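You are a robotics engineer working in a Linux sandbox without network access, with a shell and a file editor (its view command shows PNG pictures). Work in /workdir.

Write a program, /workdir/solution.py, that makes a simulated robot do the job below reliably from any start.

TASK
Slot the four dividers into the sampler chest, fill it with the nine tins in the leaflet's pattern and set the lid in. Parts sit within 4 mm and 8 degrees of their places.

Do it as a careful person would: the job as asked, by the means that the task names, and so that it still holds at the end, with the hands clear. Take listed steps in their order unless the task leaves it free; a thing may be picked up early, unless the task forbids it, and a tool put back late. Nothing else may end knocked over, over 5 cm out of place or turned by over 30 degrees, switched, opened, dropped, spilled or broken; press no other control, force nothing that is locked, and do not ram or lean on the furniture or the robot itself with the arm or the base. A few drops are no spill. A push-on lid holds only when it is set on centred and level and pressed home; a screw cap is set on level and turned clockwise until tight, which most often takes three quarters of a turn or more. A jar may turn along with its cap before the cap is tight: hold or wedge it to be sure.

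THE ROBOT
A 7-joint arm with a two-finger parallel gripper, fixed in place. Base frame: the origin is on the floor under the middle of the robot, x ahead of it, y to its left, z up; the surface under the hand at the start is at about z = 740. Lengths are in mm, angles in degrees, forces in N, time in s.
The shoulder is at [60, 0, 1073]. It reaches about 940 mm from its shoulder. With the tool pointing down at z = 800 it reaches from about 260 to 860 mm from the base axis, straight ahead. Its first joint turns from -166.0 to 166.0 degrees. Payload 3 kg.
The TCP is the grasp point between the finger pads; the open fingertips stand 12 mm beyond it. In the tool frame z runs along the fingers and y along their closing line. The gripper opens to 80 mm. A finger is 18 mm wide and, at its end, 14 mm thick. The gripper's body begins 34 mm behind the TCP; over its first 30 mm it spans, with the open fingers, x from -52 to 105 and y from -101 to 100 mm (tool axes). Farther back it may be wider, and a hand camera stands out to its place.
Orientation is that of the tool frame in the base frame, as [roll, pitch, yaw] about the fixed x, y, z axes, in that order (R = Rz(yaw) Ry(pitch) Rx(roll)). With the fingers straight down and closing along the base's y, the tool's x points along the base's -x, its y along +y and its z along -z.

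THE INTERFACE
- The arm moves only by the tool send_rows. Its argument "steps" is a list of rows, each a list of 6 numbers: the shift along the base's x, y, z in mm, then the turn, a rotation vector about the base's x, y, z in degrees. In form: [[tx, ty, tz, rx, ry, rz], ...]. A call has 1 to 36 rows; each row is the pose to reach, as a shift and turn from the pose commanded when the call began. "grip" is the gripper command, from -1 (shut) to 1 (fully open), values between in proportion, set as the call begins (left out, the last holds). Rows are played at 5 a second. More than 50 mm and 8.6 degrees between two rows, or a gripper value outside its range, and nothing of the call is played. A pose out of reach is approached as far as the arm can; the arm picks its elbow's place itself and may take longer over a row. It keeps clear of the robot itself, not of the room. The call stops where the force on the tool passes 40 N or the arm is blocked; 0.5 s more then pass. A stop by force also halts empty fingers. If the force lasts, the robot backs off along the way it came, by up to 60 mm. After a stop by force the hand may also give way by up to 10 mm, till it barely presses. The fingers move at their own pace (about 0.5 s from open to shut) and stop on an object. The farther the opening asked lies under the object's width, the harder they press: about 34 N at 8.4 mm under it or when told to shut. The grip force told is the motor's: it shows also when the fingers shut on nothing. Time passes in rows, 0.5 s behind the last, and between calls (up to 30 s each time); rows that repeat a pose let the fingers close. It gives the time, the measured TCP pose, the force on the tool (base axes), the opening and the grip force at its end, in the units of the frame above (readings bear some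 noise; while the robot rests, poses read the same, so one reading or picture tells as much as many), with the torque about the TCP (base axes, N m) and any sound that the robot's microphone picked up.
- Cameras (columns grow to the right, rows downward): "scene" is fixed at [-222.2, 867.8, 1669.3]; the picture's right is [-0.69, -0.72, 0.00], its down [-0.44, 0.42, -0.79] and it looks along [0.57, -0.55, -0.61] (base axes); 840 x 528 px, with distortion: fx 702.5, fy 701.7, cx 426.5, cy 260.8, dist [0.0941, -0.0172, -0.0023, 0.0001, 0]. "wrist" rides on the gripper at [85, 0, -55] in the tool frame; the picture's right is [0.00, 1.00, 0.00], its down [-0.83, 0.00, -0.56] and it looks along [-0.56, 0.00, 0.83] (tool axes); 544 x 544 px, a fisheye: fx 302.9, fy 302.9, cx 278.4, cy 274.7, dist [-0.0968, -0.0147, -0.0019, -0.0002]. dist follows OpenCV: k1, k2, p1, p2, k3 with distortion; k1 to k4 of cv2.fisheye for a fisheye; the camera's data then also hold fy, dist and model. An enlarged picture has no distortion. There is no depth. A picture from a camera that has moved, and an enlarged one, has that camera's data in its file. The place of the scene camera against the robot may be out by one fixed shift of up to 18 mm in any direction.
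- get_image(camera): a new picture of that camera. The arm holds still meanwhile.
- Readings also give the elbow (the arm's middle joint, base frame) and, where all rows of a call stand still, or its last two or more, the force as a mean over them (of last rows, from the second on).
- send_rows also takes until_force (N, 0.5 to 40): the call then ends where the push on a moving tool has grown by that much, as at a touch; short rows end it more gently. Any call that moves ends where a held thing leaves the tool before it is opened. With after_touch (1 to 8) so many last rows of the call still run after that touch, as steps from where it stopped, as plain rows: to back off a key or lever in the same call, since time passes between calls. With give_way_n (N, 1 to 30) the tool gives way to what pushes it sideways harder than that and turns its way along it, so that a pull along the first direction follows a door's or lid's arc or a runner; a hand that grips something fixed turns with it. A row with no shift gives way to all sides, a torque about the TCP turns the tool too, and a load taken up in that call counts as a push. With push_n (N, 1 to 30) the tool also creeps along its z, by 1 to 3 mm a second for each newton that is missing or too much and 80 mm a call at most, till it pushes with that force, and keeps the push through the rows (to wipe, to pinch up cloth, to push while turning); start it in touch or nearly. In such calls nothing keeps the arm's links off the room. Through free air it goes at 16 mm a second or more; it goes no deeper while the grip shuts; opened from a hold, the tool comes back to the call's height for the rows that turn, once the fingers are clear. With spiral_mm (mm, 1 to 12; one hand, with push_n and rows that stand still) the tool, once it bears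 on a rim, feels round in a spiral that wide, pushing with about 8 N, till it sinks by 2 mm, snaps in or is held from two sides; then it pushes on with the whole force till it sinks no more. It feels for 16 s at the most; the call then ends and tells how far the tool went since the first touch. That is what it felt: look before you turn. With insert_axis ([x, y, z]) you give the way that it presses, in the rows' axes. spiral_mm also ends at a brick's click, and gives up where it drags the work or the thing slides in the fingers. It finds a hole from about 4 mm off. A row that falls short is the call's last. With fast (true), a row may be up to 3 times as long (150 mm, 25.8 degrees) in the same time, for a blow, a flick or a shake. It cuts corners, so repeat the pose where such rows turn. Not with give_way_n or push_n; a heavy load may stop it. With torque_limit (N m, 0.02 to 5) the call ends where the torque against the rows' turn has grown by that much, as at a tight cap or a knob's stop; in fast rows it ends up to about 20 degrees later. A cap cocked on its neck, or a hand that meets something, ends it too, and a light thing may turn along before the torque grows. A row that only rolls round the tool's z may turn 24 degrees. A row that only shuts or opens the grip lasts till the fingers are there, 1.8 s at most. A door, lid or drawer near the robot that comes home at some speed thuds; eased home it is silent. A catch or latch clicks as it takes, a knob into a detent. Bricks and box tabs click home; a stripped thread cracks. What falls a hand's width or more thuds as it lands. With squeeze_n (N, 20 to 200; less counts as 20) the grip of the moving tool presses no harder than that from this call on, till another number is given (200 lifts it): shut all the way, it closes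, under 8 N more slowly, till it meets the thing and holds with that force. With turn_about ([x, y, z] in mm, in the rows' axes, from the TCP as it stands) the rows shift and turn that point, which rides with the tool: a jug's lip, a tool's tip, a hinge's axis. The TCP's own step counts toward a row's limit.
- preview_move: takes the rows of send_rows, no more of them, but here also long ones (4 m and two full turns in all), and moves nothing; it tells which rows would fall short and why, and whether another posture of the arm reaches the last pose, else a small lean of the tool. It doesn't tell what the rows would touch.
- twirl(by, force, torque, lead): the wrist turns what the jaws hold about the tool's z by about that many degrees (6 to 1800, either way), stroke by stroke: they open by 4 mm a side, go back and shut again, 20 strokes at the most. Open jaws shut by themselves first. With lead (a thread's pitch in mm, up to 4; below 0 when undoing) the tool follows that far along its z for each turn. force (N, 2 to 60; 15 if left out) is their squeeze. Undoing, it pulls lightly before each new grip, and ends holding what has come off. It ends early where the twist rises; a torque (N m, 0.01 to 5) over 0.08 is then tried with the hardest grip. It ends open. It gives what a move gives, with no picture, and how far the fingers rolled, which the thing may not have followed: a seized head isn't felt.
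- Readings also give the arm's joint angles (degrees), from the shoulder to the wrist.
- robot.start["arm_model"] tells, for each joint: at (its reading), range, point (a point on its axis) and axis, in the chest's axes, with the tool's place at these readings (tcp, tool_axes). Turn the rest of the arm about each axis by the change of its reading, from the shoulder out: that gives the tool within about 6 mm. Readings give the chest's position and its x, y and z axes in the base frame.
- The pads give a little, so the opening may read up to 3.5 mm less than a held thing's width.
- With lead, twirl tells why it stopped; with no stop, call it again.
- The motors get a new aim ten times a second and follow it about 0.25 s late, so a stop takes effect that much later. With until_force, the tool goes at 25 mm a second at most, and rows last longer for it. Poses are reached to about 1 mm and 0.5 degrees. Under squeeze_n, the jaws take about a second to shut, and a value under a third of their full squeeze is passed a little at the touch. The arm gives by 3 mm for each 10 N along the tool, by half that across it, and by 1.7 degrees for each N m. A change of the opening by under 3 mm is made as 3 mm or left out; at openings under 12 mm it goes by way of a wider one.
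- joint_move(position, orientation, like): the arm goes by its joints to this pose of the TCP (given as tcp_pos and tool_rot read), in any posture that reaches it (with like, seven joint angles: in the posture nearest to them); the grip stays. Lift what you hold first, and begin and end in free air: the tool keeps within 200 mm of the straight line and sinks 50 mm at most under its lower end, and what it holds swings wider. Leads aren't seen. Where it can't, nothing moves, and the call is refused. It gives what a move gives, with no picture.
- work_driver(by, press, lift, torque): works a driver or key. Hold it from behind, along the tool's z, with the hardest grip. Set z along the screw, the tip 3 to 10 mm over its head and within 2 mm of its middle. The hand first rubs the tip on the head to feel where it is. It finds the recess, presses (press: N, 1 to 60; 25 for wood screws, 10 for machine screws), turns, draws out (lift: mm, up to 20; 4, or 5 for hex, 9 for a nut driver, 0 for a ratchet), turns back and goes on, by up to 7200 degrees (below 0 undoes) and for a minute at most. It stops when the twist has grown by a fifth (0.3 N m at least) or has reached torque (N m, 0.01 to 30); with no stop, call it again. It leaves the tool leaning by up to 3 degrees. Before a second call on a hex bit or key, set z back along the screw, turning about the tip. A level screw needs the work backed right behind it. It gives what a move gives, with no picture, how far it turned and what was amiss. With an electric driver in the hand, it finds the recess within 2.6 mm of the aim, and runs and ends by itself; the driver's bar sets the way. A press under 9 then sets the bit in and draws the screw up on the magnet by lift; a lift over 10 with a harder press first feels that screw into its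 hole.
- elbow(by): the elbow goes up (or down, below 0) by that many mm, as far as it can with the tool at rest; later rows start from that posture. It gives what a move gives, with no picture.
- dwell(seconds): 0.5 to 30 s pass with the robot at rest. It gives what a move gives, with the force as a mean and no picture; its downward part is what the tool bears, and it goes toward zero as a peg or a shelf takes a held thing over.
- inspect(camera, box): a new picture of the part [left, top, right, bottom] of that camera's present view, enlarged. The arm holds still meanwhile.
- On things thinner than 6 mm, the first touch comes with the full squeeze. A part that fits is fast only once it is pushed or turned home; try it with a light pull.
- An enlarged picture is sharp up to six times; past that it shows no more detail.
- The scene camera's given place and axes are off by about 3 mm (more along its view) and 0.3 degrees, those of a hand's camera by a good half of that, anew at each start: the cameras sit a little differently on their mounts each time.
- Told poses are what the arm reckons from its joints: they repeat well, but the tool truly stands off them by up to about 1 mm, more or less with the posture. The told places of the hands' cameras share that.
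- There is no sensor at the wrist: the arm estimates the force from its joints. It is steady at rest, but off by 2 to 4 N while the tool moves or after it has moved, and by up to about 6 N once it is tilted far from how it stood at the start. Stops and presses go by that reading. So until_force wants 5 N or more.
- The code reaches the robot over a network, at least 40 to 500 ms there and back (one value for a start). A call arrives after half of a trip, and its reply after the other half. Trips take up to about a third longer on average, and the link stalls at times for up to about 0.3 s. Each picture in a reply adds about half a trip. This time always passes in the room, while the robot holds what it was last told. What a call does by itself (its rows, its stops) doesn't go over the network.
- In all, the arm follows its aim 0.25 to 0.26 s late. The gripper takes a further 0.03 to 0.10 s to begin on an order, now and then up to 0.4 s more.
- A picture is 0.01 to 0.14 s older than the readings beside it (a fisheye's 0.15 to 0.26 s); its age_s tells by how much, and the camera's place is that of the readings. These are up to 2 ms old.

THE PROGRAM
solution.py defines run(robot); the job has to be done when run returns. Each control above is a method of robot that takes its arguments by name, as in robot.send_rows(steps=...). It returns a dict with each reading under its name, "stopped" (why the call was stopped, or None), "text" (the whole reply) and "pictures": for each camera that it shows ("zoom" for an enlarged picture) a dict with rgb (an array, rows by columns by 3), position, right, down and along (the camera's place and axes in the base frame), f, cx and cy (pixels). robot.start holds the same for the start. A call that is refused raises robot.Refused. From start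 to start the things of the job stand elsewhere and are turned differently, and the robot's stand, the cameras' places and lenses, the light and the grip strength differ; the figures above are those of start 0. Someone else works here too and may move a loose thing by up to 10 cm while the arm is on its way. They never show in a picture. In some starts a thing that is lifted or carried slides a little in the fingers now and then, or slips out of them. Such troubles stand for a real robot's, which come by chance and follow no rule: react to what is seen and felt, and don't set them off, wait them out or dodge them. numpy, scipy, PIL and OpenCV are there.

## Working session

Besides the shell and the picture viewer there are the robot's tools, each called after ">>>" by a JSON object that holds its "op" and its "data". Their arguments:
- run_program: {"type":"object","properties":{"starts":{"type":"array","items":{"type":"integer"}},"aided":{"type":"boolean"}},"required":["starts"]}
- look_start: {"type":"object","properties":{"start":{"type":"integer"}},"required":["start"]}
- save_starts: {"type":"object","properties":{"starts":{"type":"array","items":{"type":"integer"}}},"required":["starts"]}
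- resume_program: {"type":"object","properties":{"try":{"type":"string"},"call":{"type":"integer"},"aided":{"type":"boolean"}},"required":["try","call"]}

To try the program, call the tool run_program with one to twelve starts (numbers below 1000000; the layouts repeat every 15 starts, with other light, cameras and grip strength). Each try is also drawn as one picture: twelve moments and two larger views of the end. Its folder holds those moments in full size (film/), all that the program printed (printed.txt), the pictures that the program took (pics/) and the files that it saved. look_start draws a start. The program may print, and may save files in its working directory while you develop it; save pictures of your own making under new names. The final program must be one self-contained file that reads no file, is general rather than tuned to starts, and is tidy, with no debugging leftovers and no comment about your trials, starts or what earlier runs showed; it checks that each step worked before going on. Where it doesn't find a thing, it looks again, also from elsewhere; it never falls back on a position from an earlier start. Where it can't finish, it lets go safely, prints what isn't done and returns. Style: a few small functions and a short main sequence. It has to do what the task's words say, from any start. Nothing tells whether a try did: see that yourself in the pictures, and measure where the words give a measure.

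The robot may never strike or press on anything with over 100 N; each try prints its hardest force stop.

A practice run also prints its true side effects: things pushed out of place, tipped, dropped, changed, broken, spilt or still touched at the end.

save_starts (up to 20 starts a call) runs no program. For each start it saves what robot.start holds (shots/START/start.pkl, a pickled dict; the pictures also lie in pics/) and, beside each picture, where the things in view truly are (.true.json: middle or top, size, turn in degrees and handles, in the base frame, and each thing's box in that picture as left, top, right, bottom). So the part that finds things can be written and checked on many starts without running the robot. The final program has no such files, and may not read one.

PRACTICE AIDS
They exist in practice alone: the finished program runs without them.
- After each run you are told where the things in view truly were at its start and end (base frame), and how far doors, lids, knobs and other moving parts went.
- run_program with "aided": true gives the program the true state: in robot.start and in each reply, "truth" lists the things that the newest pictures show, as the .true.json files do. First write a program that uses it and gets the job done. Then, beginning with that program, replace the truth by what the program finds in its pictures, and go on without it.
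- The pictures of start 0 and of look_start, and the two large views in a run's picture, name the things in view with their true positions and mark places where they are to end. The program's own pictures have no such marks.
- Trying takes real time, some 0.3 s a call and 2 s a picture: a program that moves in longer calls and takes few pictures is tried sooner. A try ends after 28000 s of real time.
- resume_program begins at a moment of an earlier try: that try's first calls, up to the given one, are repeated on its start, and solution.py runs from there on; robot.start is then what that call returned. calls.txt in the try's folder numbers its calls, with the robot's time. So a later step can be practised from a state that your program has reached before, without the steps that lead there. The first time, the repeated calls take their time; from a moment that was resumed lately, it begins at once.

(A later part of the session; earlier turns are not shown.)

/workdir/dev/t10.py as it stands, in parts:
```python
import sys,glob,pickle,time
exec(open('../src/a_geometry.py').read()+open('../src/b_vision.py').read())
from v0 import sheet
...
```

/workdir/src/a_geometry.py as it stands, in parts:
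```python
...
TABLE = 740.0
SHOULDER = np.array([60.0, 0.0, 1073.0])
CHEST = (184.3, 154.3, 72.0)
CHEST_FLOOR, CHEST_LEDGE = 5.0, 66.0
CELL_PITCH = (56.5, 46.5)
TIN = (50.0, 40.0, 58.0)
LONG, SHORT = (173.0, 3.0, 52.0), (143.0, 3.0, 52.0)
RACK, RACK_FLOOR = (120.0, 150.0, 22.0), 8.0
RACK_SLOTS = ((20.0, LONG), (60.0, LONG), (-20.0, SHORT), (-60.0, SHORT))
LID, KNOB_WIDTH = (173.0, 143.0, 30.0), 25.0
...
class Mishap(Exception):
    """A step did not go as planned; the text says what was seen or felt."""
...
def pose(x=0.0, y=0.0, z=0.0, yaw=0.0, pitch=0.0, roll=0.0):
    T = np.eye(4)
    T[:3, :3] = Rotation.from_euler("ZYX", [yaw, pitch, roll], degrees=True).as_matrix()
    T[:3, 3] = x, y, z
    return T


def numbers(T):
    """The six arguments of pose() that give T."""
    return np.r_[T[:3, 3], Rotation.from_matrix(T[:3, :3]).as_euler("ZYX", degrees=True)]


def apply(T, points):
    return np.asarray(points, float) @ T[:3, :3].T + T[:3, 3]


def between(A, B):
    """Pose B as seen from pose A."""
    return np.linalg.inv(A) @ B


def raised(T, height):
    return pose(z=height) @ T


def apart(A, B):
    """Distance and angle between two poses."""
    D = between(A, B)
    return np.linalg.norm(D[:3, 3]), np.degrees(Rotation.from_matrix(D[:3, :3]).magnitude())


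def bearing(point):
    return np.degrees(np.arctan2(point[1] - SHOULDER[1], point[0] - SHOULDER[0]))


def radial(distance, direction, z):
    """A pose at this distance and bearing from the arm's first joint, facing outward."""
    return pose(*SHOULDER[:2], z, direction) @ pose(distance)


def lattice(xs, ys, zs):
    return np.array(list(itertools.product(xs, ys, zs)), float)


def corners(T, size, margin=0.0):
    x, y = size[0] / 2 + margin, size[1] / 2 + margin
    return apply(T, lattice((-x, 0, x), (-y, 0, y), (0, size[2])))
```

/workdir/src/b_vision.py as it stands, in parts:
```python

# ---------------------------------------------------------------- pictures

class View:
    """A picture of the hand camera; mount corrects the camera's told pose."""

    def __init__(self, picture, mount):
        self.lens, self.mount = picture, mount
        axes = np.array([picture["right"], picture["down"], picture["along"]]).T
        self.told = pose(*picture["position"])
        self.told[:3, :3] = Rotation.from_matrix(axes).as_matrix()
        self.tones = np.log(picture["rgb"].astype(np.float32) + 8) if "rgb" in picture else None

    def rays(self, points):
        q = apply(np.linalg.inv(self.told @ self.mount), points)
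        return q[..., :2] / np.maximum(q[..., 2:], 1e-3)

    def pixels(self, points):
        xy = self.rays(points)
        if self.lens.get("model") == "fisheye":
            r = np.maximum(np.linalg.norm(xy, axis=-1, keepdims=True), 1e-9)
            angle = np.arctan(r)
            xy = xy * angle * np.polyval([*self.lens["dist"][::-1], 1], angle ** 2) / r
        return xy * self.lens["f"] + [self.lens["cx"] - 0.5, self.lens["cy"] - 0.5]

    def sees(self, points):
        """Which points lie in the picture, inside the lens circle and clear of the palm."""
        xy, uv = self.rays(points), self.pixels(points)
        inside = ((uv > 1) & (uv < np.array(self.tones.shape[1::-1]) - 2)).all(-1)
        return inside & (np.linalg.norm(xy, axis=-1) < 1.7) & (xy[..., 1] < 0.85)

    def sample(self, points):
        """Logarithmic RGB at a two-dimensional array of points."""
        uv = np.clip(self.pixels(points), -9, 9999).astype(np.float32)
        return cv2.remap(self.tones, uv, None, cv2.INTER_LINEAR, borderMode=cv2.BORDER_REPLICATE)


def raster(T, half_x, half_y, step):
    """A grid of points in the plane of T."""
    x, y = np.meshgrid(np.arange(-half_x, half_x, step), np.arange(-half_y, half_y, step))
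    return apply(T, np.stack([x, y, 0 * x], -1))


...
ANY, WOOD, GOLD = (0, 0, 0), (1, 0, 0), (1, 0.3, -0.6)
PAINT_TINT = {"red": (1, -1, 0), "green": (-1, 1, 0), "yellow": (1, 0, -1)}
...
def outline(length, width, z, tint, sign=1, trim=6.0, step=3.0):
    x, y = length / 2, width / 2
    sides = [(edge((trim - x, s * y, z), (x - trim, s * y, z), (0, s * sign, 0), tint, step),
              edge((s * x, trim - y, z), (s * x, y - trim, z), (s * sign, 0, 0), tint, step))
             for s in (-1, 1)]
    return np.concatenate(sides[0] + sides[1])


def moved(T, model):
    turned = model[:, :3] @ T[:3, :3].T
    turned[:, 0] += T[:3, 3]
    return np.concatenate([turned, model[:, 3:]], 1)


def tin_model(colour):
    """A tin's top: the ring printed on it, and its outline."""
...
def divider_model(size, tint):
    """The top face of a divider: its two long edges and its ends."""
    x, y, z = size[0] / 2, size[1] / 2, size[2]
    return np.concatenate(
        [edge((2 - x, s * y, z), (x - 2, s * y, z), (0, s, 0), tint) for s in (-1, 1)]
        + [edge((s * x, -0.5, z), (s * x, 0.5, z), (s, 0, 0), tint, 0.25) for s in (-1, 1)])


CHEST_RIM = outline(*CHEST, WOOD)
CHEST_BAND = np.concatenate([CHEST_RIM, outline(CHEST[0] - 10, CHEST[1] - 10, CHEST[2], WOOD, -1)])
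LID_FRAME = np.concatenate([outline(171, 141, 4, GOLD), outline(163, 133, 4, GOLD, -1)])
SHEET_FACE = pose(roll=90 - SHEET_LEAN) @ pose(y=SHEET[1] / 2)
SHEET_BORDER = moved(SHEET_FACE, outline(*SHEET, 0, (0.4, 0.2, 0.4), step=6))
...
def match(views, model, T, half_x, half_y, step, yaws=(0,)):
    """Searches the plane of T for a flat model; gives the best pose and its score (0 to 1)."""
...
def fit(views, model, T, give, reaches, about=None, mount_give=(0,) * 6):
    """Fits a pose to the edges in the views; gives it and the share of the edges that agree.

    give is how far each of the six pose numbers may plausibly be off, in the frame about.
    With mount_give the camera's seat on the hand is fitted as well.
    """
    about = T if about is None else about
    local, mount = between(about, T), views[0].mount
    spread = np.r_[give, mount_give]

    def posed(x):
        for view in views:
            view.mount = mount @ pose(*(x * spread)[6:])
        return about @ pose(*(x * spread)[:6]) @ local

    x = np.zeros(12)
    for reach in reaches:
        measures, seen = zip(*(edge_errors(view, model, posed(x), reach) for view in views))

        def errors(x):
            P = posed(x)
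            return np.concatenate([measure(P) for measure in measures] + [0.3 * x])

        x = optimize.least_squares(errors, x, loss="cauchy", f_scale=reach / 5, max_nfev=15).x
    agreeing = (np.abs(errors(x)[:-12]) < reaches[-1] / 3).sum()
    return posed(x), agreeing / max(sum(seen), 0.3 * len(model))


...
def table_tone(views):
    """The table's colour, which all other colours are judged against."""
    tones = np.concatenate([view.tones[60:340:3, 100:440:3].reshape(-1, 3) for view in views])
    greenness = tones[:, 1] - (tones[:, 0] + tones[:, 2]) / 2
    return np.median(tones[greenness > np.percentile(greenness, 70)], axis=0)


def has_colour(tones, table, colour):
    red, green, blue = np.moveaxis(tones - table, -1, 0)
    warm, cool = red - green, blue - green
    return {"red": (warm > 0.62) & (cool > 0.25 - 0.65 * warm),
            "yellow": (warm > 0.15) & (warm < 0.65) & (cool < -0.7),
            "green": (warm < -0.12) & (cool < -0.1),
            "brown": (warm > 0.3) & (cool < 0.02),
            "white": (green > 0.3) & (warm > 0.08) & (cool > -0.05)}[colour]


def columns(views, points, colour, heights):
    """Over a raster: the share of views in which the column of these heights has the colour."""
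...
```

```bash
cd /workdir; python3 - <<'EOF'
s=open('src/b_vision.py').read()
old=s[s.index('class View:'):s.index('def raster')]
new='''class View:
    """A picture of the hand camera; mount corrects the camera's told seat on the hand."""

    def __init__(self, picture, hand, mount):
        self.lens, self.mount, self.seat = picture, mount, hand @ CAMERA
        axes = np.array([picture["right"], picture["down"], picture["along"]]).T
        told = pose(*picture["position"])
        told[:3, :3] = Rotation.from_matrix(axes).as_matrix()
        self.optics = between(self.seat, told)
        self.tones = np.log(picture["rgb"].astype(np.float32) + 8)
        self.clear = np.zeros(self.tones.shape[:2], np.uint8)
        self.clear[2:-2, 2:-2] = 1

    def pixels(self, points):
        q = apply(np.linalg.inv(self.seat @ self.mount @ self.optics), points)
        xy = q[..., :2] / np.maximum(q[..., 2:], 1e-3)
        if self.lens.get("model") == "fisheye":
            r = np.maximum(np.linalg.norm(xy, axis=-1, keepdims=True), 1e-9)
            angle = np.arctan(r)
            xy = xy * angle * np.polyval([*self.lens["dist"][::-1], 1], angle ** 2) / r
        return np.clip(xy * self.lens["f"] + [self.lens["cx"] - 0.5, self.lens["cy"] - 0.5], -9999, 9999)

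    def hide(self, points):
        """Marks what lies behind the hull of these points as out of sight."""
        cv2.fillConvexPoly(self.clear, cv2.convexHull(np.int32(self.pixels(points))), 0)

    def sees(self, points):
        """Which points lie in the picture, inside the lens circle and clear of the hand."""
        x, y, z = np.moveaxis(apply(np.linalg.inv(self.seat @ pose(pitch=-CAMERA_TILT)), points), -1, 0)
        column, row = np.moveaxis(np.int32(self.pixels(points)).clip(0, len(self.clear) - 1), -1, 0)
        return (self.clear[row, column] > 0) & (np.hypot(x, y) < -1.7 * z) & (x < -0.85 * z)

    def sample(self, points):
        """Logarithmic RGB at a two-dimensional array of points."""
        uv = np.float32(self.pixels(points))
        return cv2.remap(self.tones, uv, None, cv2.INTER_LINEAR, borderMode=cv2.BORDER_REPLICATE)


'''
s=s.replace(old,new)
s=s.replace('''# ---------------------------------------------------------------- pictures

''','''# ---------------------------------------------------------------- pictures

CAMERA, CAMERA_TILT = pose(-85, 0, 55), 34.2


''')
s=s.replace('''            "white": (green''','''            "table": (np.abs(warm) < 0.1) & (np.abs(cool) < 0.1),
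            "white": (green''')
open('src/b_vision.py','w').write(s)
s=open('src/a_geometry.py').read()
s=s.replace('''def apart(A, B):''','''def blend(A, B, share):
    """The pose this share of the straight way from A to B."""
    D = between(A, B)
    D[:3, :3] = Rotation.from_rotvec(Rotation.from_matrix(D[:3, :3]).as_rotvec() * share).as_matrix()
    D[:3, 3] *= share
    return A @ D


def apart(A, B):''')
s=s.replace('''def bearing(point):''','''def near(A, B, distance, angle):
    return bool(np.all(np.less(apart(A, B), (distance, angle))))


def bearing(point):''')
old=s[s.index('def corners'):]
s=s.replace(old,'''def spread(low, high, step):
    """Points that fill the box between two corners, at most a step apart."""
    return lattice(*(np.linspace(a, b, int(np.ceil((b - a) / step)) + 1) for a, b in zip(low, high)))


def extent(size, margin=0.0):
    """The lowest and the highest corner of a part in its own frame."""
    x, y = size[0] / 2 + margin, size[1] / 2 + margin
    return np.array([(-x, -y, 0), (x, y, size[2])])


def top_face(T, size):
    low, high = extent(size)
    return apply(T, spread((*low[:2], high[2]), high, 10))


''')
open('src/a_geometry.py','w').write(s)
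EOF
sed -i 's/spread = np.r_\[give, mount_give\]/scale = np.r_[give, mount_give]/; s/(x \* spread)/(x * scale)/g' src/b_vision.py
cat > src/c_arm.py <<'EOF'


# ---------------------------------------------------------------- the hand's shape and reach

def finger_boxes(gap):
    y = gap / 2
    one = np.array([[(-9, y, -12), (9, y + 14, 8)], [(-11, y, 8), (11, y + 30, 34)]])
    return np.concatenate([one, np.sort(one * [1, -1, 1], axis=1)])


BODY_BOXES = np.array([[(-34, -101, 34), (52, 101, 130)],
                       [(-105, -25, 34), (-34, 25, 100)],
                       [(-70, -70, 130), (70, 70, 300)]])


def lowest(T, boxes):
    """Height of the lowest corner of the boxes when their frame stands at T."""
    return T[2, 3] + (boxes * T[2, :3]).min(1).sum(1).min()


def clearance(T, boxes, obstacles):
    """Least distance from the boxes to the obstacle points and to the table."""
    points = apply(np.linalg.inv(T), obstacles)
    points = points[np.linalg.norm(points, axis=1) < 330][:, None]
    outside = np.maximum(np.maximum(boxes[:, 0] - points, points - boxes[:, 1]), 0)
    return np.linalg.norm(outside, axis=2).min(initial=lowest(T, boxes) - TABLE + 10)


def polar(T):
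    """Distance, bearing and height of the TCP; twist, lean and roll of the hand."""
    x, y, z, yaw, pitch, roll = numbers(T)
    direction = bearing((x, y))
    twist = (yaw - direction + 135) % 360 - 135
    return np.array([np.hypot(x - SHOULDER[0], y - SHOULDER[1]), direction, z, twist, pitch, roll])


def strain(T):
    """How hard a pose of the hand is for the arm: 0 when easy, over 1 when out of reach."""
    x, y, z = apply(np.linalg.inv(T), SHOULDER)
    stretch = np.hypot(np.hypot(x, y) - 88, z - 207)
    twist = (135 - np.degrees(np.arctan2(-y, -x))) % 360 - 135
    return max(0, (stretch - 680) / 32, (360 - stretch) / 80, (abs(twist - 45) - 125) / 27)


def sweep(A, B, bulge):
    """Rows from A to B round the arm's first joint, bulging inward and upward by so much."""
    a, b = polar(A), polar(B)

    def rows(count):
        shares = np.linspace(0, 1, count + 1)[:, None]
        way = a + shares * (b - a) + np.sin(np.pi * shares) * [-bulge[0], 0, bulge[1], 0, 0, 0]
        return [radial(*p[:3]) @ pose(0, 0, 0, *p[3:]) for p in way]

    steps = [np.divide(apart(P, Q), (36, 7.5)).max() for P, Q in itertools.pairwise(rows(12))]
    return rows(int(max(steps) * 12) + 1)[1:]


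# ---------------------------------------------------------------- the arm

class Arm:
    """Moves the hand and takes its pictures; load is the part held, hold the hand's pose on it."""

    def __init__(self, robot):
        self.robot, self.mount, self.load, self.hold = robot, np.eye(4), None, None
        self.note(robot.start)
        self.aim = self.hand
        self.finder = View(robot.start["pictures"]["wrist"], self.hand, self.mount)

    def note(self, reply):
        self.hand = pose(*reply["tcp_pos"], *reply["tool_rot"][::-1]) @ pose(pitch=180)
        self.gap = reply["finger_gap"]

    def play(self, poses, **options):
        """Goes through the poses; tells whether it came to the last one."""
        for first in range(0, len(poses), 36):
            batch = poses[first:first + 36]
            turns = Rotation.from_matrix([P[:3, :3] @ self.aim[:3, :3].T for P in batch])
            rows = np.c_[[P[:3, 3] - self.aim[:3, 3] for P in batch], turns.as_rotvec(degrees=True)]
            reply = self.robot.send_rows(steps=rows.tolist(), **options)
            self.note(reply)
            arrived = not reply["stopped"] and near(self.hand, batch[-1], 4, 3)
            steady = arrived and near(self.hand, batch[-1], 1.3, 0.7)
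            self.aim = blend(batch[-1], self.hand, 0.2) if steady else self.hand
            if self.load and self.gap < 0.45 * self.load.kind.handle[1]:
                name, self.load = self.load.kind.name, None
                raise Mishap(f"the {name} left the fingers")
            if not arrived:
                return False
        return True

    def slide(self, T, step=15.0, **options):
        """Goes straight to T; tells whether it got there."""
        count = int(np.divide(apart(self.aim, T), (step, 5)).max()) + 1
        return self.play([blend(self.aim, T, (k + 1) / count) for k in range(count)], **options)

    def feel(self, T, force=10, step=4.0):
        """Goes slowly toward T and stops at a touch; tells whether it got there."""
        return self.slide(T, step, until_force=force)

    def grip(self, gap):
        self.play([self.aim], grip=min(gap / 40 - 1, 1))

    def boxes(self):
        boxes = [finger_boxes(self.gap), BODY_BOXES]
        if self.load:
            points = self.load_points(np.eye(4))
            boxes.append([[points.min(0), points.max(0)]])
        return np.concatenate(boxes)

    def load_points(self, hand):
        return apply(hand @ np.linalg.inv(self.hold), spread(*extent(self.load.kind.size, 2), 25))

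    def room(self, T, obstacles):
        """Clearance of the hand and its load with the hand at T."""
        room = clearance(T, np.r_[finger_boxes(self.gap), BODY_BOXES], obstacles)
        if self.load:
            held = T @ np.linalg.inv(self.hold)
            room = min(room, clearance(held, extent(self.load.kind.size)[None], obstacles))
        return room

    def travel(self, T, obstacles, **options):
        """Goes to T through free air by the least detour that keeps its distance."""
        wanted = min(self.room(self.aim, obstacles), self.room(T, obstacles), 18) - 3
        for bulge in sorted(itertools.product((0, 40, 90, 150, 230), (0, 25, 70, 150)), key=sum):
            way = sweep(self.aim, T, bulge)
            if all(strain(P) < 1.1 and self.room(P, obstacles) >= wanted for P in way[:-1]):
                if self.play(way + [T], **options):
                    return
                raise Mishap("the arm was stopped on its way")
        raise Mishap("there is no free way for the arm")

    def look(self, points=None):
        """A new picture, enlarged on the points where they fill little of it."""
        self.finder.seat = self.hand @ CAMERA
        uv = self.finder.pixels(points).clip(0, 543) if points is not None else None
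        if uv is not None and 8 < np.ptp(uv, axis=0).min() and np.ptp(uv, axis=0).max() < 340:
            box = np.int32([uv.min(0), uv.max(0)]).ravel().tolist()
            picture = self.robot.inspect(camera="wrist", box=box)["pictures"]["zoom"]
        else:
            picture = self.robot.get_image(camera="wrist")["pictures"]["wrist"]
        view = View(picture, self.hand, self.mount)
        for box in finger_boxes(self.gap):
            view.hide(apply(self.hand, spread(*box, 50)))
        return view
EOF
python3 - <<'EOF'
s=open('/workdir/src/c_arm.py').read()
a=s.index('    def boxes(self):'); b=s.index('    def room(self')
open('/workdir/src/c_arm.py','w').write(s[:a]+s[b:])
EOF
cat > src/d_bench.py <<'EOF'


# ---------------------------------------------------------------- the parts

@dataclass(eq=False)
class Kind:
    """A kind of part: its size and edges, the size and height of its handle, its ways of gripping."""
    name: str
    size: tuple
    model: np.ndarray
    handle: tuple
    grip_height: float
    turns: tuple
    colour: str = ""


@dataclass(eq=False)
class Part:
    kind: Kind
    pose: np.ndarray


DIVIDERS = {size: Kind(name, size, divider_model(size, WOOD), size, 48, (0, 180))
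            for name, size in (("long divider", LONG), ("short divider", SHORT))}
TINS = {colour: Kind(f"{colour} tin", TIN, tin_model(colour), TIN, 58, (0, 90, 180, 270), colour)
        for colour in PAINT_TINT}
COVER = Kind("lid", LID, LID_FRAME, (KNOB_WIDTH, KNOB_WIDTH), 24, tuple(range(0, 360, 30)))
CELLS = [(column, row) for row in (1, 0, -1) for column in (-1, 0, 1)]


# ---------------------------------------------------------------- finding things from above

def find_flat(views, model, area, what, turn=180):
    T, score = match(views, model, area, 330, 600, 2, range(0, turn, 3))
    if score < 0.3:
        raise Mishap(f"the {what} is not to be seen")
    return fit(views, model, T, (5, 5, 0, 3, 0, 0), (5, 3))[0]


def find_leaflet(views, area):
    """The pose of the leaflet's foot: the spot where a white sheet best fills its outline."""
    table = table_tone(views)
    inside = lattice(np.linspace(-195, 195, 6), np.linspace(-135, 135, 4), [0])
    beside = lattice((-230, 230), (-135, -45, 45), [0])
    front = lattice(np.linspace(-195, 195, 6), [-20], [0])
    probes = np.r_[apply(SHEET_FACE, np.r_[inside, beside]), front]
    weights = np.r_[np.ones(len(inside)), -1.5 * np.ones(len(beside) + len(front))]
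    spots = raster(area @ pose(200), 300, 400, 20).reshape(-1, 1, 3)
    best = (-np.inf, None)
    for yaw in numbers(area)[3] - 90 + np.arange(-60, 61, 6):
        points = spots + apply(pose(yaw=yaw), probes)
        scores = sum((view.sees(points) & has_colour(view.sample(points), table, "white")) @ weights
                     for view in views)
        if scores.max() > best[0]:
            best = scores.max(), pose(*spots[scores.argmax(), 0], yaw)
    T, share = fit(views, SHEET_BORDER, best[1], (15, 15, 0, 5, 0, 0), (25, 12, 6))
    if share < 0.3:
        raise Mishap("the leaflet is not to be seen")
    return T


def read_pattern(views, leaflet):
    """The colour of each cell in the leaflet's plan of the chest from above."""
    inks = {"green": (0.1, -0.1), "red": (0.58, 0.0), "yellow": (0.35, -0.4)}
    patches = np.array([(101 + 26 * column, -105 + 21.5 * row, 0) for column, row in CELLS])
    points = apply(leaflet @ SHEET_FACE, patches[:, None] + lattice((-8, 8), (-6, 0, 6), [0]))
    tones = [view.sample(points) for view in views if view.sees(points).all()]
    if not tones:
        raise Mishap("the leaflet's plan is hidden")
    tones = np.median(np.concatenate(tones, 1), 1) - table_tone(views)
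    return [min(inks, key=lambda ink: np.hypot(*(np.subtract(inks[ink], (r - g, b - g)))))
            for r, g, b in tones]


def find_tins(views, area, chest):
    """The tins that stand outside the chest, the clearest first."""
    points, found = raster(area, 380, 620, 3), []
    outside = (np.abs(apply(np.linalg.inv(chest), points)[..., :2]) > (97, 82)).any(-1)
    for colour, kind in TINS.items():
        votes = ndimage.gaussian_filter(outside * columns(views, points, colour, (12, 25, 38, 50)), 3)
        peaks, count = ndimage.label((votes == ndimage.maximum_filter(votes, 25)) & (votes > 0.25))
        for peak in range(count):
            T, score = match(views, kind.model, pose(*points[peaks == peak + 1][0]), 26, 26, 1,
                             range(0, 180, 6))
            if score > 0.17:
                found.append((score, Part(kind, T)))
    return [part for _, part in sorted(found, key=lambda entry: -entry[0])]


def find_tall_things(views, area, known):
    """Points on the carton: brown columns that stand clear of the known things."""
    points = raster(area, 500, 700, 12)
    tall = ndimage.binary_opening(columns(views, points, "brown", (30, 60, 90, 120)) > 0.7, np.ones((3, 3)))
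    for T, radius in known:
        tall &= np.linalg.norm(points - T[:3, 3], axis=-1) > radius
    return points[tall] + [0, 0, 135]


class Bench:
    """What is known of the table: the chest, the loose parts and what else is in the way."""

    def __init__(self, robot):
        camera = robot.start["pictures"]["scene"]
        reach = (TABLE + 30 - camera["position"][2]) / camera["along"][2]
        self.middle = bearing(np.add(camera["position"], np.multiply(camera["along"], reach)))
        self.area = radial(640, self.middle, TABLE)
        self.chest = self.rack = self.pattern = None
        self.parts, self.placed, self.slots = [], [], list(RACK_SLOTS)
        self.fixtures = np.zeros((0, 3))

    def obstacles(self, but=None):
        tops = [top_face(part.pose, part.kind.size) for part in self.parts if part is not but]
        if self.chest is not None:
            tops.append(apply(self.chest, outline(*CHEST, ANY, trim=0, step=8)[:, 0]))
        return np.concatenate(tops + [self.fixtures])

    def take_stock(self, views):
        """Finds everything anew in views from above."""
        self.views = views
        chest = find_flat(views, CHEST_BAND, self.area, "chest")
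        facing = radial(0, self.middle - 90, TABLE) if self.chest is None else self.chest
        self.chest = chest if chest[:3, 0] @ facing[:3, 0] > 0 else chest @ pose(yaw=180)
        leaflet = find_leaflet(views, self.area)
        pattern = self.pattern or read_pattern(views, leaflet)
        parts = [Part(COVER, find_flat(views, LID_FRAME, self.area, "lid"))]
        if self.slots:
            slots = [(DIVIDERS[size], pose(0, y, RACK_FLOOR)) for y, size in self.slots]
            model = np.concatenate([moved(T, kind.model) for kind, T in slots])
            self.rack = find_flat(views, model, self.area, "rack", 360)
            parts += [Part(kind, self.rack @ T) for kind, T in slots]
        tins = find_tins(views, self.area, self.chest)
        for kind in TINS.values():
            needed = pattern.count(kind.colour) - self.placed.count(kind)
            found = [tin for tin in tins if tin.kind is kind]
            if len(found) < needed:
                raise Mishap(f"a {kind.name} is not to be seen")
            parts += found[:needed]
        sheet = apply(leaflet @ SHEET_FACE, spread((-215, -150, 0), (215, 155, 0), 15))
        known = [(self.chest, 170), (self.rack, 160)] + [(part.pose, 60) for part in parts]
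        self.fixtures = np.r_[sheet, top_face(self.rack, RACK), find_tall_things(views, self.area, known)]
        self.parts, self.pattern = parts, pattern
EOF
cat > src/e_steps.py <<'EOF'


# ---------------------------------------------------------------- planning a grip

AIR = TABLE + CHEST[2] + 20
LEANS = (0, 12, -12, 22, -22, 30, -30, 38, -38, 45, -45)


def width_of(kind, hold):
    """The width that the fingers shut on."""
    return kind.handle[int(abs(hold[1, 1]) > 0.7)]


def above(T, boxes, height):
    """T moved up or down until the lowest of the boxes is at this height."""
    return raised(T, height - lowest(T, boxes))


def carrying(T, hold, height=AIR):
    """The hand's pose that holds a part over T with its foot at this height."""
    return raised(T, height - T[2, 3]) @ hold


def letting_go(kind, T, hold):
    """Where the hand opens: a tin is let go in its cell once the fingers reach the chest's rim."""
    hand = T @ hold
    if kind.colour and T[2, 3] > TABLE + 1:
        return above(hand, np.r_[finger_boxes(0), BODY_BOXES], TABLE + CHEST[2] + 2.5)
    return hand


def grip_cost(part, target, hold, obstacles):
    """How awkward it is to take a part to the target in this hold; infinite where it can't be."""
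    cost = abs(numbers(hold)[4]) / 30
    width = width_of(part.kind, hold)
    for T, hand, gap in ((part.pose, part.pose @ hold, width + 22),
                         (target, letting_go(part.kind, target, hold), width + 10)):
        effort = max(strain(hand), strain(carrying(T, hold)))
        if effort > 1:
            return np.inf
        fingers, body = (clearance(hand, boxes, obstacles) for boxes in (finger_boxes(gap), BODY_BOXES))
        if fingers < 2 or body < 4:
            return np.inf
        cost += 2 * effort ** 2 + 2 / fingers + 12 / body + abs(polar(hand)[3]) / 400
    return cost


def plan_grips(bench, part, targets):
    """The best grip for each way of closing the fingers, as (cost, part, hold, target)."""
    obstacles, plans = bench.obstacles(but=part), []
    for turn in part.kind.turns:
        holds = [pose(0, 0, part.kind.grip_height, turn, lean) for lean in LEANS]
        plans.append(min(((grip_cost(part, target, hold, obstacles), part, hold, target)
                          for hold in holds for target in targets), key=lambda plan: plan[0]))
    return [plan for plan in plans if plan[0] < np.inf]


# ---------------------------------------------------------------- looking

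OVERLOOKS = ((520, -32, 1150, 15), (620, -11, 1150, 0), (520, 11, 1150, 0), (600, 32, 1150, -15),
             (640, 20, 1100, 30), (480, 0, 1120, 0), (640, -24, 1100, -20), (560, -42, 1120, 30))


def survey(arm, bench):
    """Takes stock from high up, from further places as long as something is missing."""
    views = []
    for distance, side, height, twist in OVERLOOKS:
        arm.travel(radial(distance, bench.middle + side, height) @ pose(yaw=twist), bench.obstacles(), grip=1)
        views.append(arm.look())
        if len(views) >= 4:
            try:
                return bench.take_stock(views[-4:])
            except Mishap as mishap:
                missing = mishap
    raise missing


def over_chest(arm, bench, attitude):
    """The nearest good place from which a hand in this attitude sees the whole chest."""
    hand = attitude.copy()
    hand[:3, 3] = apply(bench.chest, (0, 0, 160))
    obstacles = bench.obstacles()
    while (strain(hand) > 0.7 or arm.room(hand, obstacles) < 15) and polar(hand)[0] > 400:
        hand[:3, 3] -= radial(0, bearing(hand[:3, 3]), 0)[:3, 0] * 10
    return hand


def calibrate(arm, bench):
    """Fits the camera's seat on the hand to views of the chest from four sides."""
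    for _ in range(3):
        views = []
        for twist in (-90, 0, 90, 180):
            arm.travel(over_chest(arm, bench, pose(yaw=bearing(bench.chest[:3, 3]) + twist)), bench.obstacles())
            views.append(arm.look())
        chest = match(views, CHEST_BAND, bench.chest, 120, 120, 1.5, range(-30, 31, 2))[0]
        bench.chest, share = fit(views, CHEST_RIM, chest, (5, 5, 0, 3, 0, 0), (5, 3, 1.5, 1),
                                 mount_give=(2.5, 2.5, 2.5, 0.3, 0.3, 0.3))
        if share > 0.65:
            arm.mount = views[0].mount
            return
    raise Mishap("the views of the chest do not agree")


def track_chest(arm, bench, attitude):
    """Looks at the chest from over it, and again if it stands elsewhere than it did."""
    for _ in range(3):
        arm.travel(over_chest(arm, bench, attitude), bench.obstacles())
        view = arm.look()
        if arm.load:
            view.hide(apply(arm.hand @ np.linalg.inv(arm.hold), spread(*extent(arm.load.kind.size, 3), 25)))
        chest, share = fit([view], CHEST_RIM, bench.chest, (3, 3, 0, 2, 0, 0), (3, 2, 1))
        if share > 0.5:
            bench.chest = blend(bench.chest, chest, 0.5) if near(chest, bench.chest, 1.5, 1) else chest
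            return
        chest, score = match([view], CHEST_BAND, bench.chest, 120, 120, 1.5, range(-40, 41, 2))
        if score > 0.2:
            bench.chest = chest
    raise Mishap("the chest is not where it stood")


def locate(arm, part):
    """The pose of a part that stands under the hand."""
    kind = part.kind
    view = arm.look(apply(part.pose, spread(*extent(kind.size, 20), 50)))
    window, yaws = ((25, 25), range(-90, 90, 4)) if kind.colour else ((25, 15), range(-12, 13))
    T, score = match([view], kind.model, part.pose, *window, 0.5, yaws)
    T, share = fit([view], kind.model, T, (2, 2, 0, 3, 0, 0), (1.5, 1))
    if score < 0.25 or share < 0.4:
        raise Mishap(f"the {kind.name} is not where it stood")
    return T


def check_hold(arm):
    """Measures how the held part sits in the fingers."""
    kind, held = arm.load.kind, arm.hand @ np.linalg.inv(arm.hold)
    points = apply(held, kind.model[:, 0])
    if kind is COVER:
        T, share = fit([arm.look()], kind.model, held, (3, 0.3, 3, 5, 4, 1), (8, 4, 2, 1), about=arm.hand)
    elif kind.colour:
        view = arm.look(apply(held @ pose(z=TIN[2] - 8), spread(*extent((50, 40, 8), 6), 50)))
        T, share = fit([view], kind.model, held, (3, 0.3, 3, 0.3, 3, 0), (4, 2, 1), about=arm.hand)
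    else:
        points = points[apply(np.linalg.inv(arm.hand), points)[:, 0] < -10]
        view = arm.look(np.r_[points + 8, points - 8])
        T, share = fit([view], divider_model(kind.size, ANY), held, (3, 0.3, 0, 0.3, 0, 0), (4, 2, 1), about=arm.hand)
    if share > 0.4:
        arm.hold = between(T, arm.hand)


# ---------------------------------------------------------------- handling

def withdraw(arm):
    """Goes straight up until the hand and its load are over everything."""
    rise = AIR - lowest(arm.aim, np.r_[finger_boxes(arm.gap), BODY_BOXES])
    if arm.load:
        rise = max(rise, AIR - lowest(arm.aim @ np.linalg.inv(arm.hold), extent(arm.load.kind.size)[None]))
    if rise > 0:
        arm.slide(raised(arm.aim, rise))


def pick_up(arm, bench, part, hold):
    """Grips a part after a close look and lifts it; gives False if it stands otherwise than planned."""
    width, expected = width_of(part.kind, hold), part.pose
    shape = np.r_[finger_boxes(0), BODY_BOXES]
    arm.travel(above(part.pose @ hold, shape, AIR), bench.obstacles(), grip=(width + 22) / 40 - 1)
    part.pose = locate(arm, part)
    if not near(part.pose, expected, 6, 6):
        return False
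    arm.slide(above(part.pose @ hold, shape, AIR - 12))
    if not arm.feel(part.pose @ hold, step=5):
        raise Mishap(f"the hand met something on its way down to the {part.kind.name}")
    arm.grip(0)
    if not max(width - 3.5, width / 2) < arm.gap < width + 2:
        arm.grip(width + 22)
        raise Mishap(f"the fingers shut to {arm.gap} mm on the {part.kind.name}")
    arm.load, arm.hold = part, between(part.pose, arm.hand)
    bench.parts.remove(part)
    withdraw(arm)
    return True


def fetch(arm, bench, kind, seats, attempt):
    """Picks up the handiest part of a kind; gives the seat, in the chest's frame, that suits the grip."""
    candidates = [part for part in bench.parts if part.kind is kind]
    for _ in range(5):
        targets = [bench.chest @ seat for seat in seats]
        plans = sorted((plan for part in candidates for plan in plan_grips(bench, part, targets)),
                       key=lambda plan: plan[0])
        if not plans:
            raise Mishap(f"no grip takes a {kind.name} to its place")
        _, part, hold, target = plans[attempt // 2 % len(plans)]
        if pick_up(arm, bench, part, hold):
            return between(bench.chest, target)
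        candidates = [part]
    raise Mishap(f"the {kind.name} does not stay in one place")


def lower_into(arm, bench, seat):
    """Lowers the held part into its seat, looking anew each time that it catches on something."""
    kind = arm.load.kind
    for _ in range(4):
        track_chest(arm, bench, bench.chest @ seat @ arm.hold)
        target = bench.chest @ seat
        arm.travel(carrying(target, arm.hold), bench.obstacles())
        check_hold(arm)
        arm.slide(carrying(target, arm.hold, AIR - 10))
        end = letting_go(kind, target, arm.hold)
        arm.feel(end if kind.colour else raised(end, -2), step=3)
        if arm.hand[2, 3] - end[2, 3] < (3 if kind is COVER else 12):
            return
        withdraw(arm)
    raise Mishap(f"the {kind.name} catches on its way in")


def let_go(arm):
    arm.load = None
    arm.grip(arm.gap + 11)
    withdraw(arm)


def press_home(arm, kind, target):
    """Presses on a part's top with shut fingers; tells whether it lies at its right height."""
    tips = finger_boxes(0)[::2]
    points = apply(arm.aim, spread(tips[1, 0], tips[0, 1], 50)) - arm.aim[:3, 3]
    hand = arm.aim.copy()
    hand[:3, 3] = apply(target, (0, 0, kind.size[2])) - points[points[:, 2] < points[:, 2].min() + 2].mean(0)
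    arm.slide(above(hand, tips, max(AIR, hand[2, 3] + 10)), grip=-1)
    arm.feel(raised(hand, -6), step=3)
    height = arm.hand[2, 3] - hand[2, 3]
    withdraw(arm)
    return abs(height) < 2.5


def install(arm, bench, kind, seat):
    """Brings a part of this kind into a seat in the chest, starting afresh after a mishap."""
    for attempt in range(5):
        try:
            if attempt:
                survey(arm, bench)
            seat = fetch(arm, bench, kind, (seat, seat @ pose(yaw=180)), attempt)
            part = arm.load
            lower_into(arm, bench, seat)
            let_go(arm)
            if not press_home(arm, kind, bench.chest @ seat):
                raise Mishap(f"the {kind.name} does not sit at its height")
            bench.placed.append(kind)
            if kind in DIVIDERS.values():
                bench.slots.remove(min(bench.slots, key=lambda slot: abs(slot[0] - between(bench.rack, part.pose)[1, 3])))
            return
        except Mishap as mishap:
            print(f"{kind.name}: {mishap}")
            if arm.load:
                raise
            withdraw(arm)
    raise Mishap(f"the {kind.name} could not be put in")


def assembly_steps(pattern):
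    """The parts in the leaflet's order, each with its seat in the chest's frame."""
    x, y = CELL_PITCH
    steps = [(DIVIDERS[LONG], pose(0, side * y / 2, CHEST_FLOOR)) for side in (1, -1)]
    steps += [(DIVIDERS[SHORT], pose(side * x / 2, 0, CHEST_FLOOR, 90)) for side in (-1, 1)]
    steps += [(TINS[colour], pose(column * x, row * y, CHEST_FLOOR))
              for colour, (column, row) in zip(pattern, CELLS)]
    return steps + [(COVER, pose(z=CHEST_LEDGE))]


def run(robot):
    arm, bench = Arm(robot), Bench(robot)
    try:
        survey(arm, bench)
        calibrate(arm, bench)
        for kind, seat in assembly_steps(bench.pattern):
            install(arm, bench, kind, seat)
        print("The chest is assembled.")
    except (Mishap, robot.Refused) as mishap:
        print(f"Not finished: {mishap}; {len(bench.placed)} of 14 parts are in.")
    arm.slide(raised(arm.aim, 40))
EOF
cat > dev/trace.py <<'EOF'


# ======== development trace (not part of the final program)
import pickle as _pk, time as _tm, functools as _ft
np.set_printoptions(suppress=True, linewidth=200, precision=2)
_LOG, _N = [], [0]
_KNOWN = ['stopped', 'text', 'time', 'tcp_pos', 'tool_rot', 'wrist_force', 'torque', 'finger_gap', 'gripper_force', 'joint angles', 'elbow', "joints allow a turn about the tool's z of", 'chest position', 'chest axes', 'pictures', 'truth', 'mean force']
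_OUT = open('trace.txt', 'w')
def _p(*a): print(*a, file=_OUT, flush=True)
class _Robot:
    def __init__(s, r): s.r = r; s.start = r.start; s.Refused = r.Refused
    def __getattr__(s, name):
        def call(**kw):
            _N[0] += 1
            r = getattr(s.r, name)(**kw)
            if 'tcp_pos' in r:
                o = {k: v for k, v in kw.items() if k != 'steps'}
                _p(f"  #{_N[0]} t{r['time']} {len(kw.get('steps', []))}rows {o} ->", r['tcp_pos'], r['tool_rot'], 'F', r['wrist_force'], 'gap', r['finger_gap'], r['stopped'] or '', [(k, v) for k, v in r.items() if k not in _KNOWN] or '')
            else:
                _p(f"  #{_N[0]} {name}", kw.get('box', ''))
            if r.get('truth'): _LOG.append(('truth', _N[0], r['truth']))
            return r
        return call
def _show(x):
    if isinstance(x, np.ndarray) and x.shape == (4, 4): return str(numbers(x).round(2))
    if isinstance(x, (tuple, list)) and len(x) < 4: return ' '.join(map(_show, x))
    if isinstance(x, Kind): return x.name
    if isinstance(x, Part): return x.kind.name + _show(x.pose)
    if isinstance(x, (float, np.floating)): return f'{x:.2f}'
    if isinstance(x, (bool, np.bool_, int, str)) or x is None: return str(x)
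    return '.'
def _wrap(name, before=False):
    f = globals()[name]
    def g(*a, **k):
        if before: _p(name, *[_show(x) for x in a if _show(x) != '.'])
        try: r = f(*a, **k)
        except Mishap as m:
            _p(' ', name, 'MISHAP', m); raise
        if not before or r is not None: _p('   ', name, '=', _show(r))
        if name == 'check_hold': _p('    hold', _show(a[0].hold))
        if name == 'calibrate': _p('    mount', _show(a[0].mount))
        if name == 'survey': _p('    pattern', a[1].pattern, *['\n      ' + _show(p) for p in a[1].parts])
        return r
    globals()[name] = g
for _n in ('match', 'fit', 'locate'): _wrap(_n)
for _n in ('survey', 'calibrate', 'install', 'pick_up', 'lower_into', 'press_home', 'check_hold', 'track_chest'): _wrap(_n, True)
_look = Arm.look
def _look2(s, *a, **k):
    v = _look(s, *a, **k)
    _LOG.append(('view', _N[0], {k: x for k, x in v.lens.items()}, s.hand, s.mount, s.gap, s.hold if s.load else None, s.load.kind.name if s.load else None))
    return v
Arm.look = _look2
_run = run
def run(robot):
    try: _run(_Robot(robot))
    finally:
        for e in _LOG:
            if e[0] == 'view': e[2]['rgb'] = cv2.imencode('.png', e[2]['rgb'])[1]
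        _pk.dump(_LOG, open('log.pkl', 'wb'))
EOF
cat > build.sh <<'EOF'
#!/bin/sh
cd /workdir
python3 - "$@" <<'PY'
import glob,sys,re
s='\n\n\n'.join(open(f).read().strip('\n') for f in sorted(glob.glob('src/?_*.py')))+'\n'
open('dev/lib.py','w').write(s)
open('solution.py','w').write(s+(open('dev/trace.py').read() if 'dev' in sys.argv else ''))
print(len(s.splitlines()),'lines')
PY
EOF
chmod +x build.sh; ./build.sh dev; python3 --version; df -h /workdir | tail -1
cd dev; cat > t11.py <<'EOF'
from lib import *
import json,pickle,glob,time
np.set_printoptions(suppress=True,linewidth=200,precision=1)
class R: pass
for n in range(15):
    r=R(); r.start=pickle.load(open(f'../shots/{n}/start.pkl','rb'))
    th={}
    for f in glob.glob(f'../shots/{n}/pics/*.true.json'):
        for t in json.load(open(f))['things']: th[tuple(t['centre'])]=t
    b=Bench(r)
    for t in th.values():
        T=pose(*t['centre'][:2],t['foot_top_z'][0],t['yaw'])
        if t['name']=='sampler chest': b.chest=T
        k={'long divider':DIVIDERS[LONG],'short divider':DIVIDERS[SHORT],'sampler tin':TINS['red'],'chest lid':COVER}.get(t['name'])
        if k: b.parts.append(Part(k,T))
    if b.chest is None: print(n,'no chest'); continue
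    steps=assembly_steps(['red']*9); t0=time.time()
    out=[]
    for p in b.parts:
        cs=[]
        for k,seat in steps:
            if k is p.kind:
                pl=plan_grips(b,p,[b.chest@seat,b.chest@seat@pose(yaw=180)])
                cs.append(min(pl,key=lambda x:x[0]) if pl else None)
        ok=[c for c in cs if c]
        if len(ok)<len(cs) or max(c[0] for c in ok)>2.5:
            out.append(f"{p.kind.name} r{polar(p.pose)[0]:.0f} ok{len(ok)}/{len(cs)} "+(f"cost{min(c[0] for c in ok):.1f}-{max(c[0] for c in ok):.1f} leans{sorted(set(round(numbers(c[2])[4]) for c in ok))}" if ok else ''))
    print(n,len(b.parts),f'chest r{polar(b.chest)[0]:.0f} tw{polar(b.chest)[3]%180:.0f} z0 {r.start["tcp_pos"][2]}',' | '.join(out),round(time.time()-t0,1))
EOF
python3 t11.py
```

```text
884 lines
Python 3.13.15
/dev/vda        252G  1.7G   80G   3% /
0 14 chest r566 tw77 z0 1079.3  3.2
1 14 chest r777 tw159 z0 1005.3 long divider r715 ok2/2 cost2.1-3.0 leans[0] | short divider r642 ok1/2 cost2.1-2.1 leans[0] | long divider r752 ok2/2 cost2.1-3.0 leans[0] | short divider r678 ok1/2 cost2.1-2.1 leans[0] | red tin r746 ok9/9 cost1.0-4.4 leans[-12, 0, 22] | red tin r649 ok9/9 cost0.8-4.0 leans[-12, 0, 12, 22] | red tin r697 ok9/9 cost1.2-4.6 leans[-12, 0, 12, 22] | red tin r769 ok7/9 cost1.2-5.7 leans[-12, 0, 22] | red tin r519 ok9/9 cost0.8-4.0 leans[-22, -12, 0] | red tin r856 ok7/9 cost4.7-7.1 leans[22, 30] | red tin r534 ok9/9 cost0.8-3.8 leans[-30, -22, -12, 0] | red tin r556 ok9/9 cost0.9-4.1 leans[-22, -12, 0, 22] | red tin r610 ok9/9 cost0.9-3.5 leans[-22, -12, 0, 30] | lid r864 ok1/1 cost5.4-5.4 leans[-30] 2.6
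2 14 chest r705 tw129 z0 1062.6 lid r850 ok1/1 cost3.0-3.0 leans[30] 3.1
3 14 chest r591 tw82 z0 1049.9 red tin r811 ok9/9 cost1.9-2.9 leans[-30, -22, -12] 3.0
4 14 chest r601 tw83 z0 1071.7 red tin r788 ok9/9 cost2.2-2.9 leans[0] 3.2
5 14 chest r605 tw164 z0 1074.6 red tin r377 ok9/9 cost1.9-2.6 leans[12, 22] 3.1
6 14 chest r663 tw158 z0 1101.5 red tin r871 ok0/9  | lid r844 ok1/1 cost3.0-3.0 leans[30] 3.2
7 14 chest r582 tw85 z0 1016.9  3.3
8 14 chest r706 tw123 z0 1056.3 red tin r831 ok9/9 cost2.3-3.2 leans[-38, 22, 30] | lid r869 ok1/1 cost4.4-4.4 leans[38] 2.9
9 14 chest r686 tw75 z0 1059.9 lid r843 ok1/1 cost2.8-2.8 leans[30] 3.4
10 14 chest r667 tw175 z0 1015.0 red tin r822 ok9/9 cost3.5-4.3 leans[12] 3.1
11 14 chest r670 tw153 z0 1025.8 red tin r790 ok9/9 cost2.3-3.1 leans[0] 2.8
12 14 chest r676 tw72 z0 1103.0  3.3
13 14 chest r440 tw173 z0 1094.1  3.2
14 14 chest r715 tw72 z0 1107.5  2.9
```

>>> {"op": "run_program", "data": {"starts": [30,37], "aided": true}}

```text
start 30: the program ran to its end; ended at 223 s after 119 calls; force stops 0; side effects: chest tin is still touched; picture: runs/006_start30/film.png
truly, at the start (base frame, mm): sampler chest middle [590.0, 199.0, 776.0], turned -82.0 degrees; long divider middle [538.0, 430.0, 774.0], turned -92.0 degrees; short divider middle [458.0, 433.0, 774.0], turned -92.0 degrees; long divider middle [578.0, 429.0, 774.0], turned -92.0 degrees; short divider middle [498.0, 432.0, 774.0], turned -92.0 degrees; sampler tin middle [768.0, 95.0, 769.0], turned -6.0 degrees; sampler tin middle [451.0, -35.0, 769.0], turned 129.0 degrees; sampler tin middle [575.0, -282.0, 769.0], turned -25.0 degrees; sampler tin middle [581.0, -113.0, 769.0], turned -23.0 degrees; sampler tin middle [657.0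, -43.0, 769.0], turned -166.0 degrees; sampler tin middle [552.0, -199.0, 769.0], turned -74.0 degrees; sampler tin middle [688.0, -269.0, 769.0], turned -114.0 degrees; sampler tin middle [565.0, 37.0, 769.0], turned -142.0 degrees; sampler tin middle [749.0, -122.0, 769.0], turned -150.0 degrees; chest lid middle [725.0, 471.0, 755.0], turned -47.0 degrees; divider stand middle [518.0, 431.0, 751.0], turned -92.0 degrees
truly, at the end (base frame, mm): sampler chest middle [589.0, 200.0, 776.0], turned -82.0 degrees; long divider middle [612.0, 204.0, 771.0], turned -82.0 degrees; short divider middle [585.0, 229.0, 771.0], turned -172.0 degrees; long divider middle [566.0, 197.0, 771.0], turned -82.0 degrees; short divider middle [594.0, 172.0, 771.0], turned -172.0 degrees; sampler tin middle [768.0, 95.0, 769.0], turned -6.0 degrees; sampler tin middle [451.0, -35.0, 769.0], turned 129.0 degrees; sampler tin middle [575.0, -282.0, 769.0], turned -25.0 degrees; sampler tin middle [581.0, -113.0, 769.0], turned -23.0 degrees; sampler tin middle [657.0, -43.0, 769.0], turned -166.0 degrees; sampler tin middle [552.0, -199.0, 769.0], turned -74.0 degrees; sampler tin middle [688.0, -269.0, 769.0], turned -114.0 degrees; sampler tin middle [565.0, 37.0, 769.0], turned -142.0 degrees; sampler tin middle [623.0, 262.0, 903.0], turned -82.0 degrees; chest lid middle [725.0, 471.0, 755.0], turned -47.0 degrees; divider stand middle [518.0, 431.0, 751.0], turned -91.0 degrees
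yellow tin: the yellow tin catches on its way in
Not finished: the yellow tin catches on its way in; 4 of 14 parts are in.

start 37: the program ran to its end; ended at 444 s after 270 calls; force stops 0; side effects: chest lid is still touched; picture: runs/006_start37/film.png
truly, at the start (base frame, mm): sampler chest middle [408.0, 465.0, 776.0], turned -42.0 degrees; long divider middle [200.0, 609.0, 774.0], turned -18.0 degrees; short divider middle [175.0, 533.0, 774.0], turned -18.0 degrees; long divider middle [212.0, 647.0, 774.0], turned -18.0 degrees; short divider middle [187.0, 571.0, 774.0], turned -18.0 degrees; sampler tin middle [551.0, 157.0, 769.0], turned -79.0 degrees; sampler tin middle [432.0, 273.0, 769.0], turned 93.0 degrees; sampler tin middle [652.0, 358.0, 769.0], turned 79.0 degrees; sampler tin middle [285.0, 390.0, 769.0], turned -90.0 degrees; sampler tin middle [607.0, 74.0, 769.0], turned 31.0 degrees; sampler tin middle [575.0, 415.0, 769.0], turned -57.0 degrees; sampler tin middle [637.0, 479.0, 769.0], turned -86.0 degrees; sampler tin middle [668.0, 217.0, 769.0], turned -57.0 degrees; sampler tin middle [537.0, 594.0, 769.0], turned 11.0 degrees; chest lid middle [366.0, 725.0, 755.0], turned -46.0 degrees
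truly, at the end (base frame, mm): sampler chest middle [409.0, 465.0, 776.0], turned -42.0 degrees; long divider middle [425.0, 482.0, 771.0], turned -42.0 degrees; short divider middle [430.0, 446.0, 771.0], turned -132.0 degrees; long divider middle [393.0, 447.0, 771.0], turned -42.0 degrees; short divider middle [388.0, 483.0, 771.0], turned -132.0 degrees; sampler tin middle [398.0, 538.0, 774.0], turned -40.0 degrees; sampler tin middle [368.0, 503.0, 774.0], turned 138.0 degrees; sampler tin middle [481.0, 462.0, 774.0], turned 138.0 degrees; sampler tin middle [453.0, 427.0, 774.0], turned -42.0 degrees; sampler tin middle [411.0, 466.0, 774.0], turned 138.0 degrees; sampler tin middle [379.0, 431.0, 774.0], turned -42.0 degrees; sampler tin middle [336.0, 468.0, 774.0], turned -41.0 degrees; sampler tin middle [441.0, 501.0, 774.0], turned -42.0 degrees; sampler tin middle [422.0, 392.0, 774.0], turned 138.0 degrees; chest lid middle [409.0, 470.0, 866.0], turned -41.0 degrees; divider stand middle [193.0, 589.0, 751.0], turned -17.0 degrees
The chest is assembled.
```

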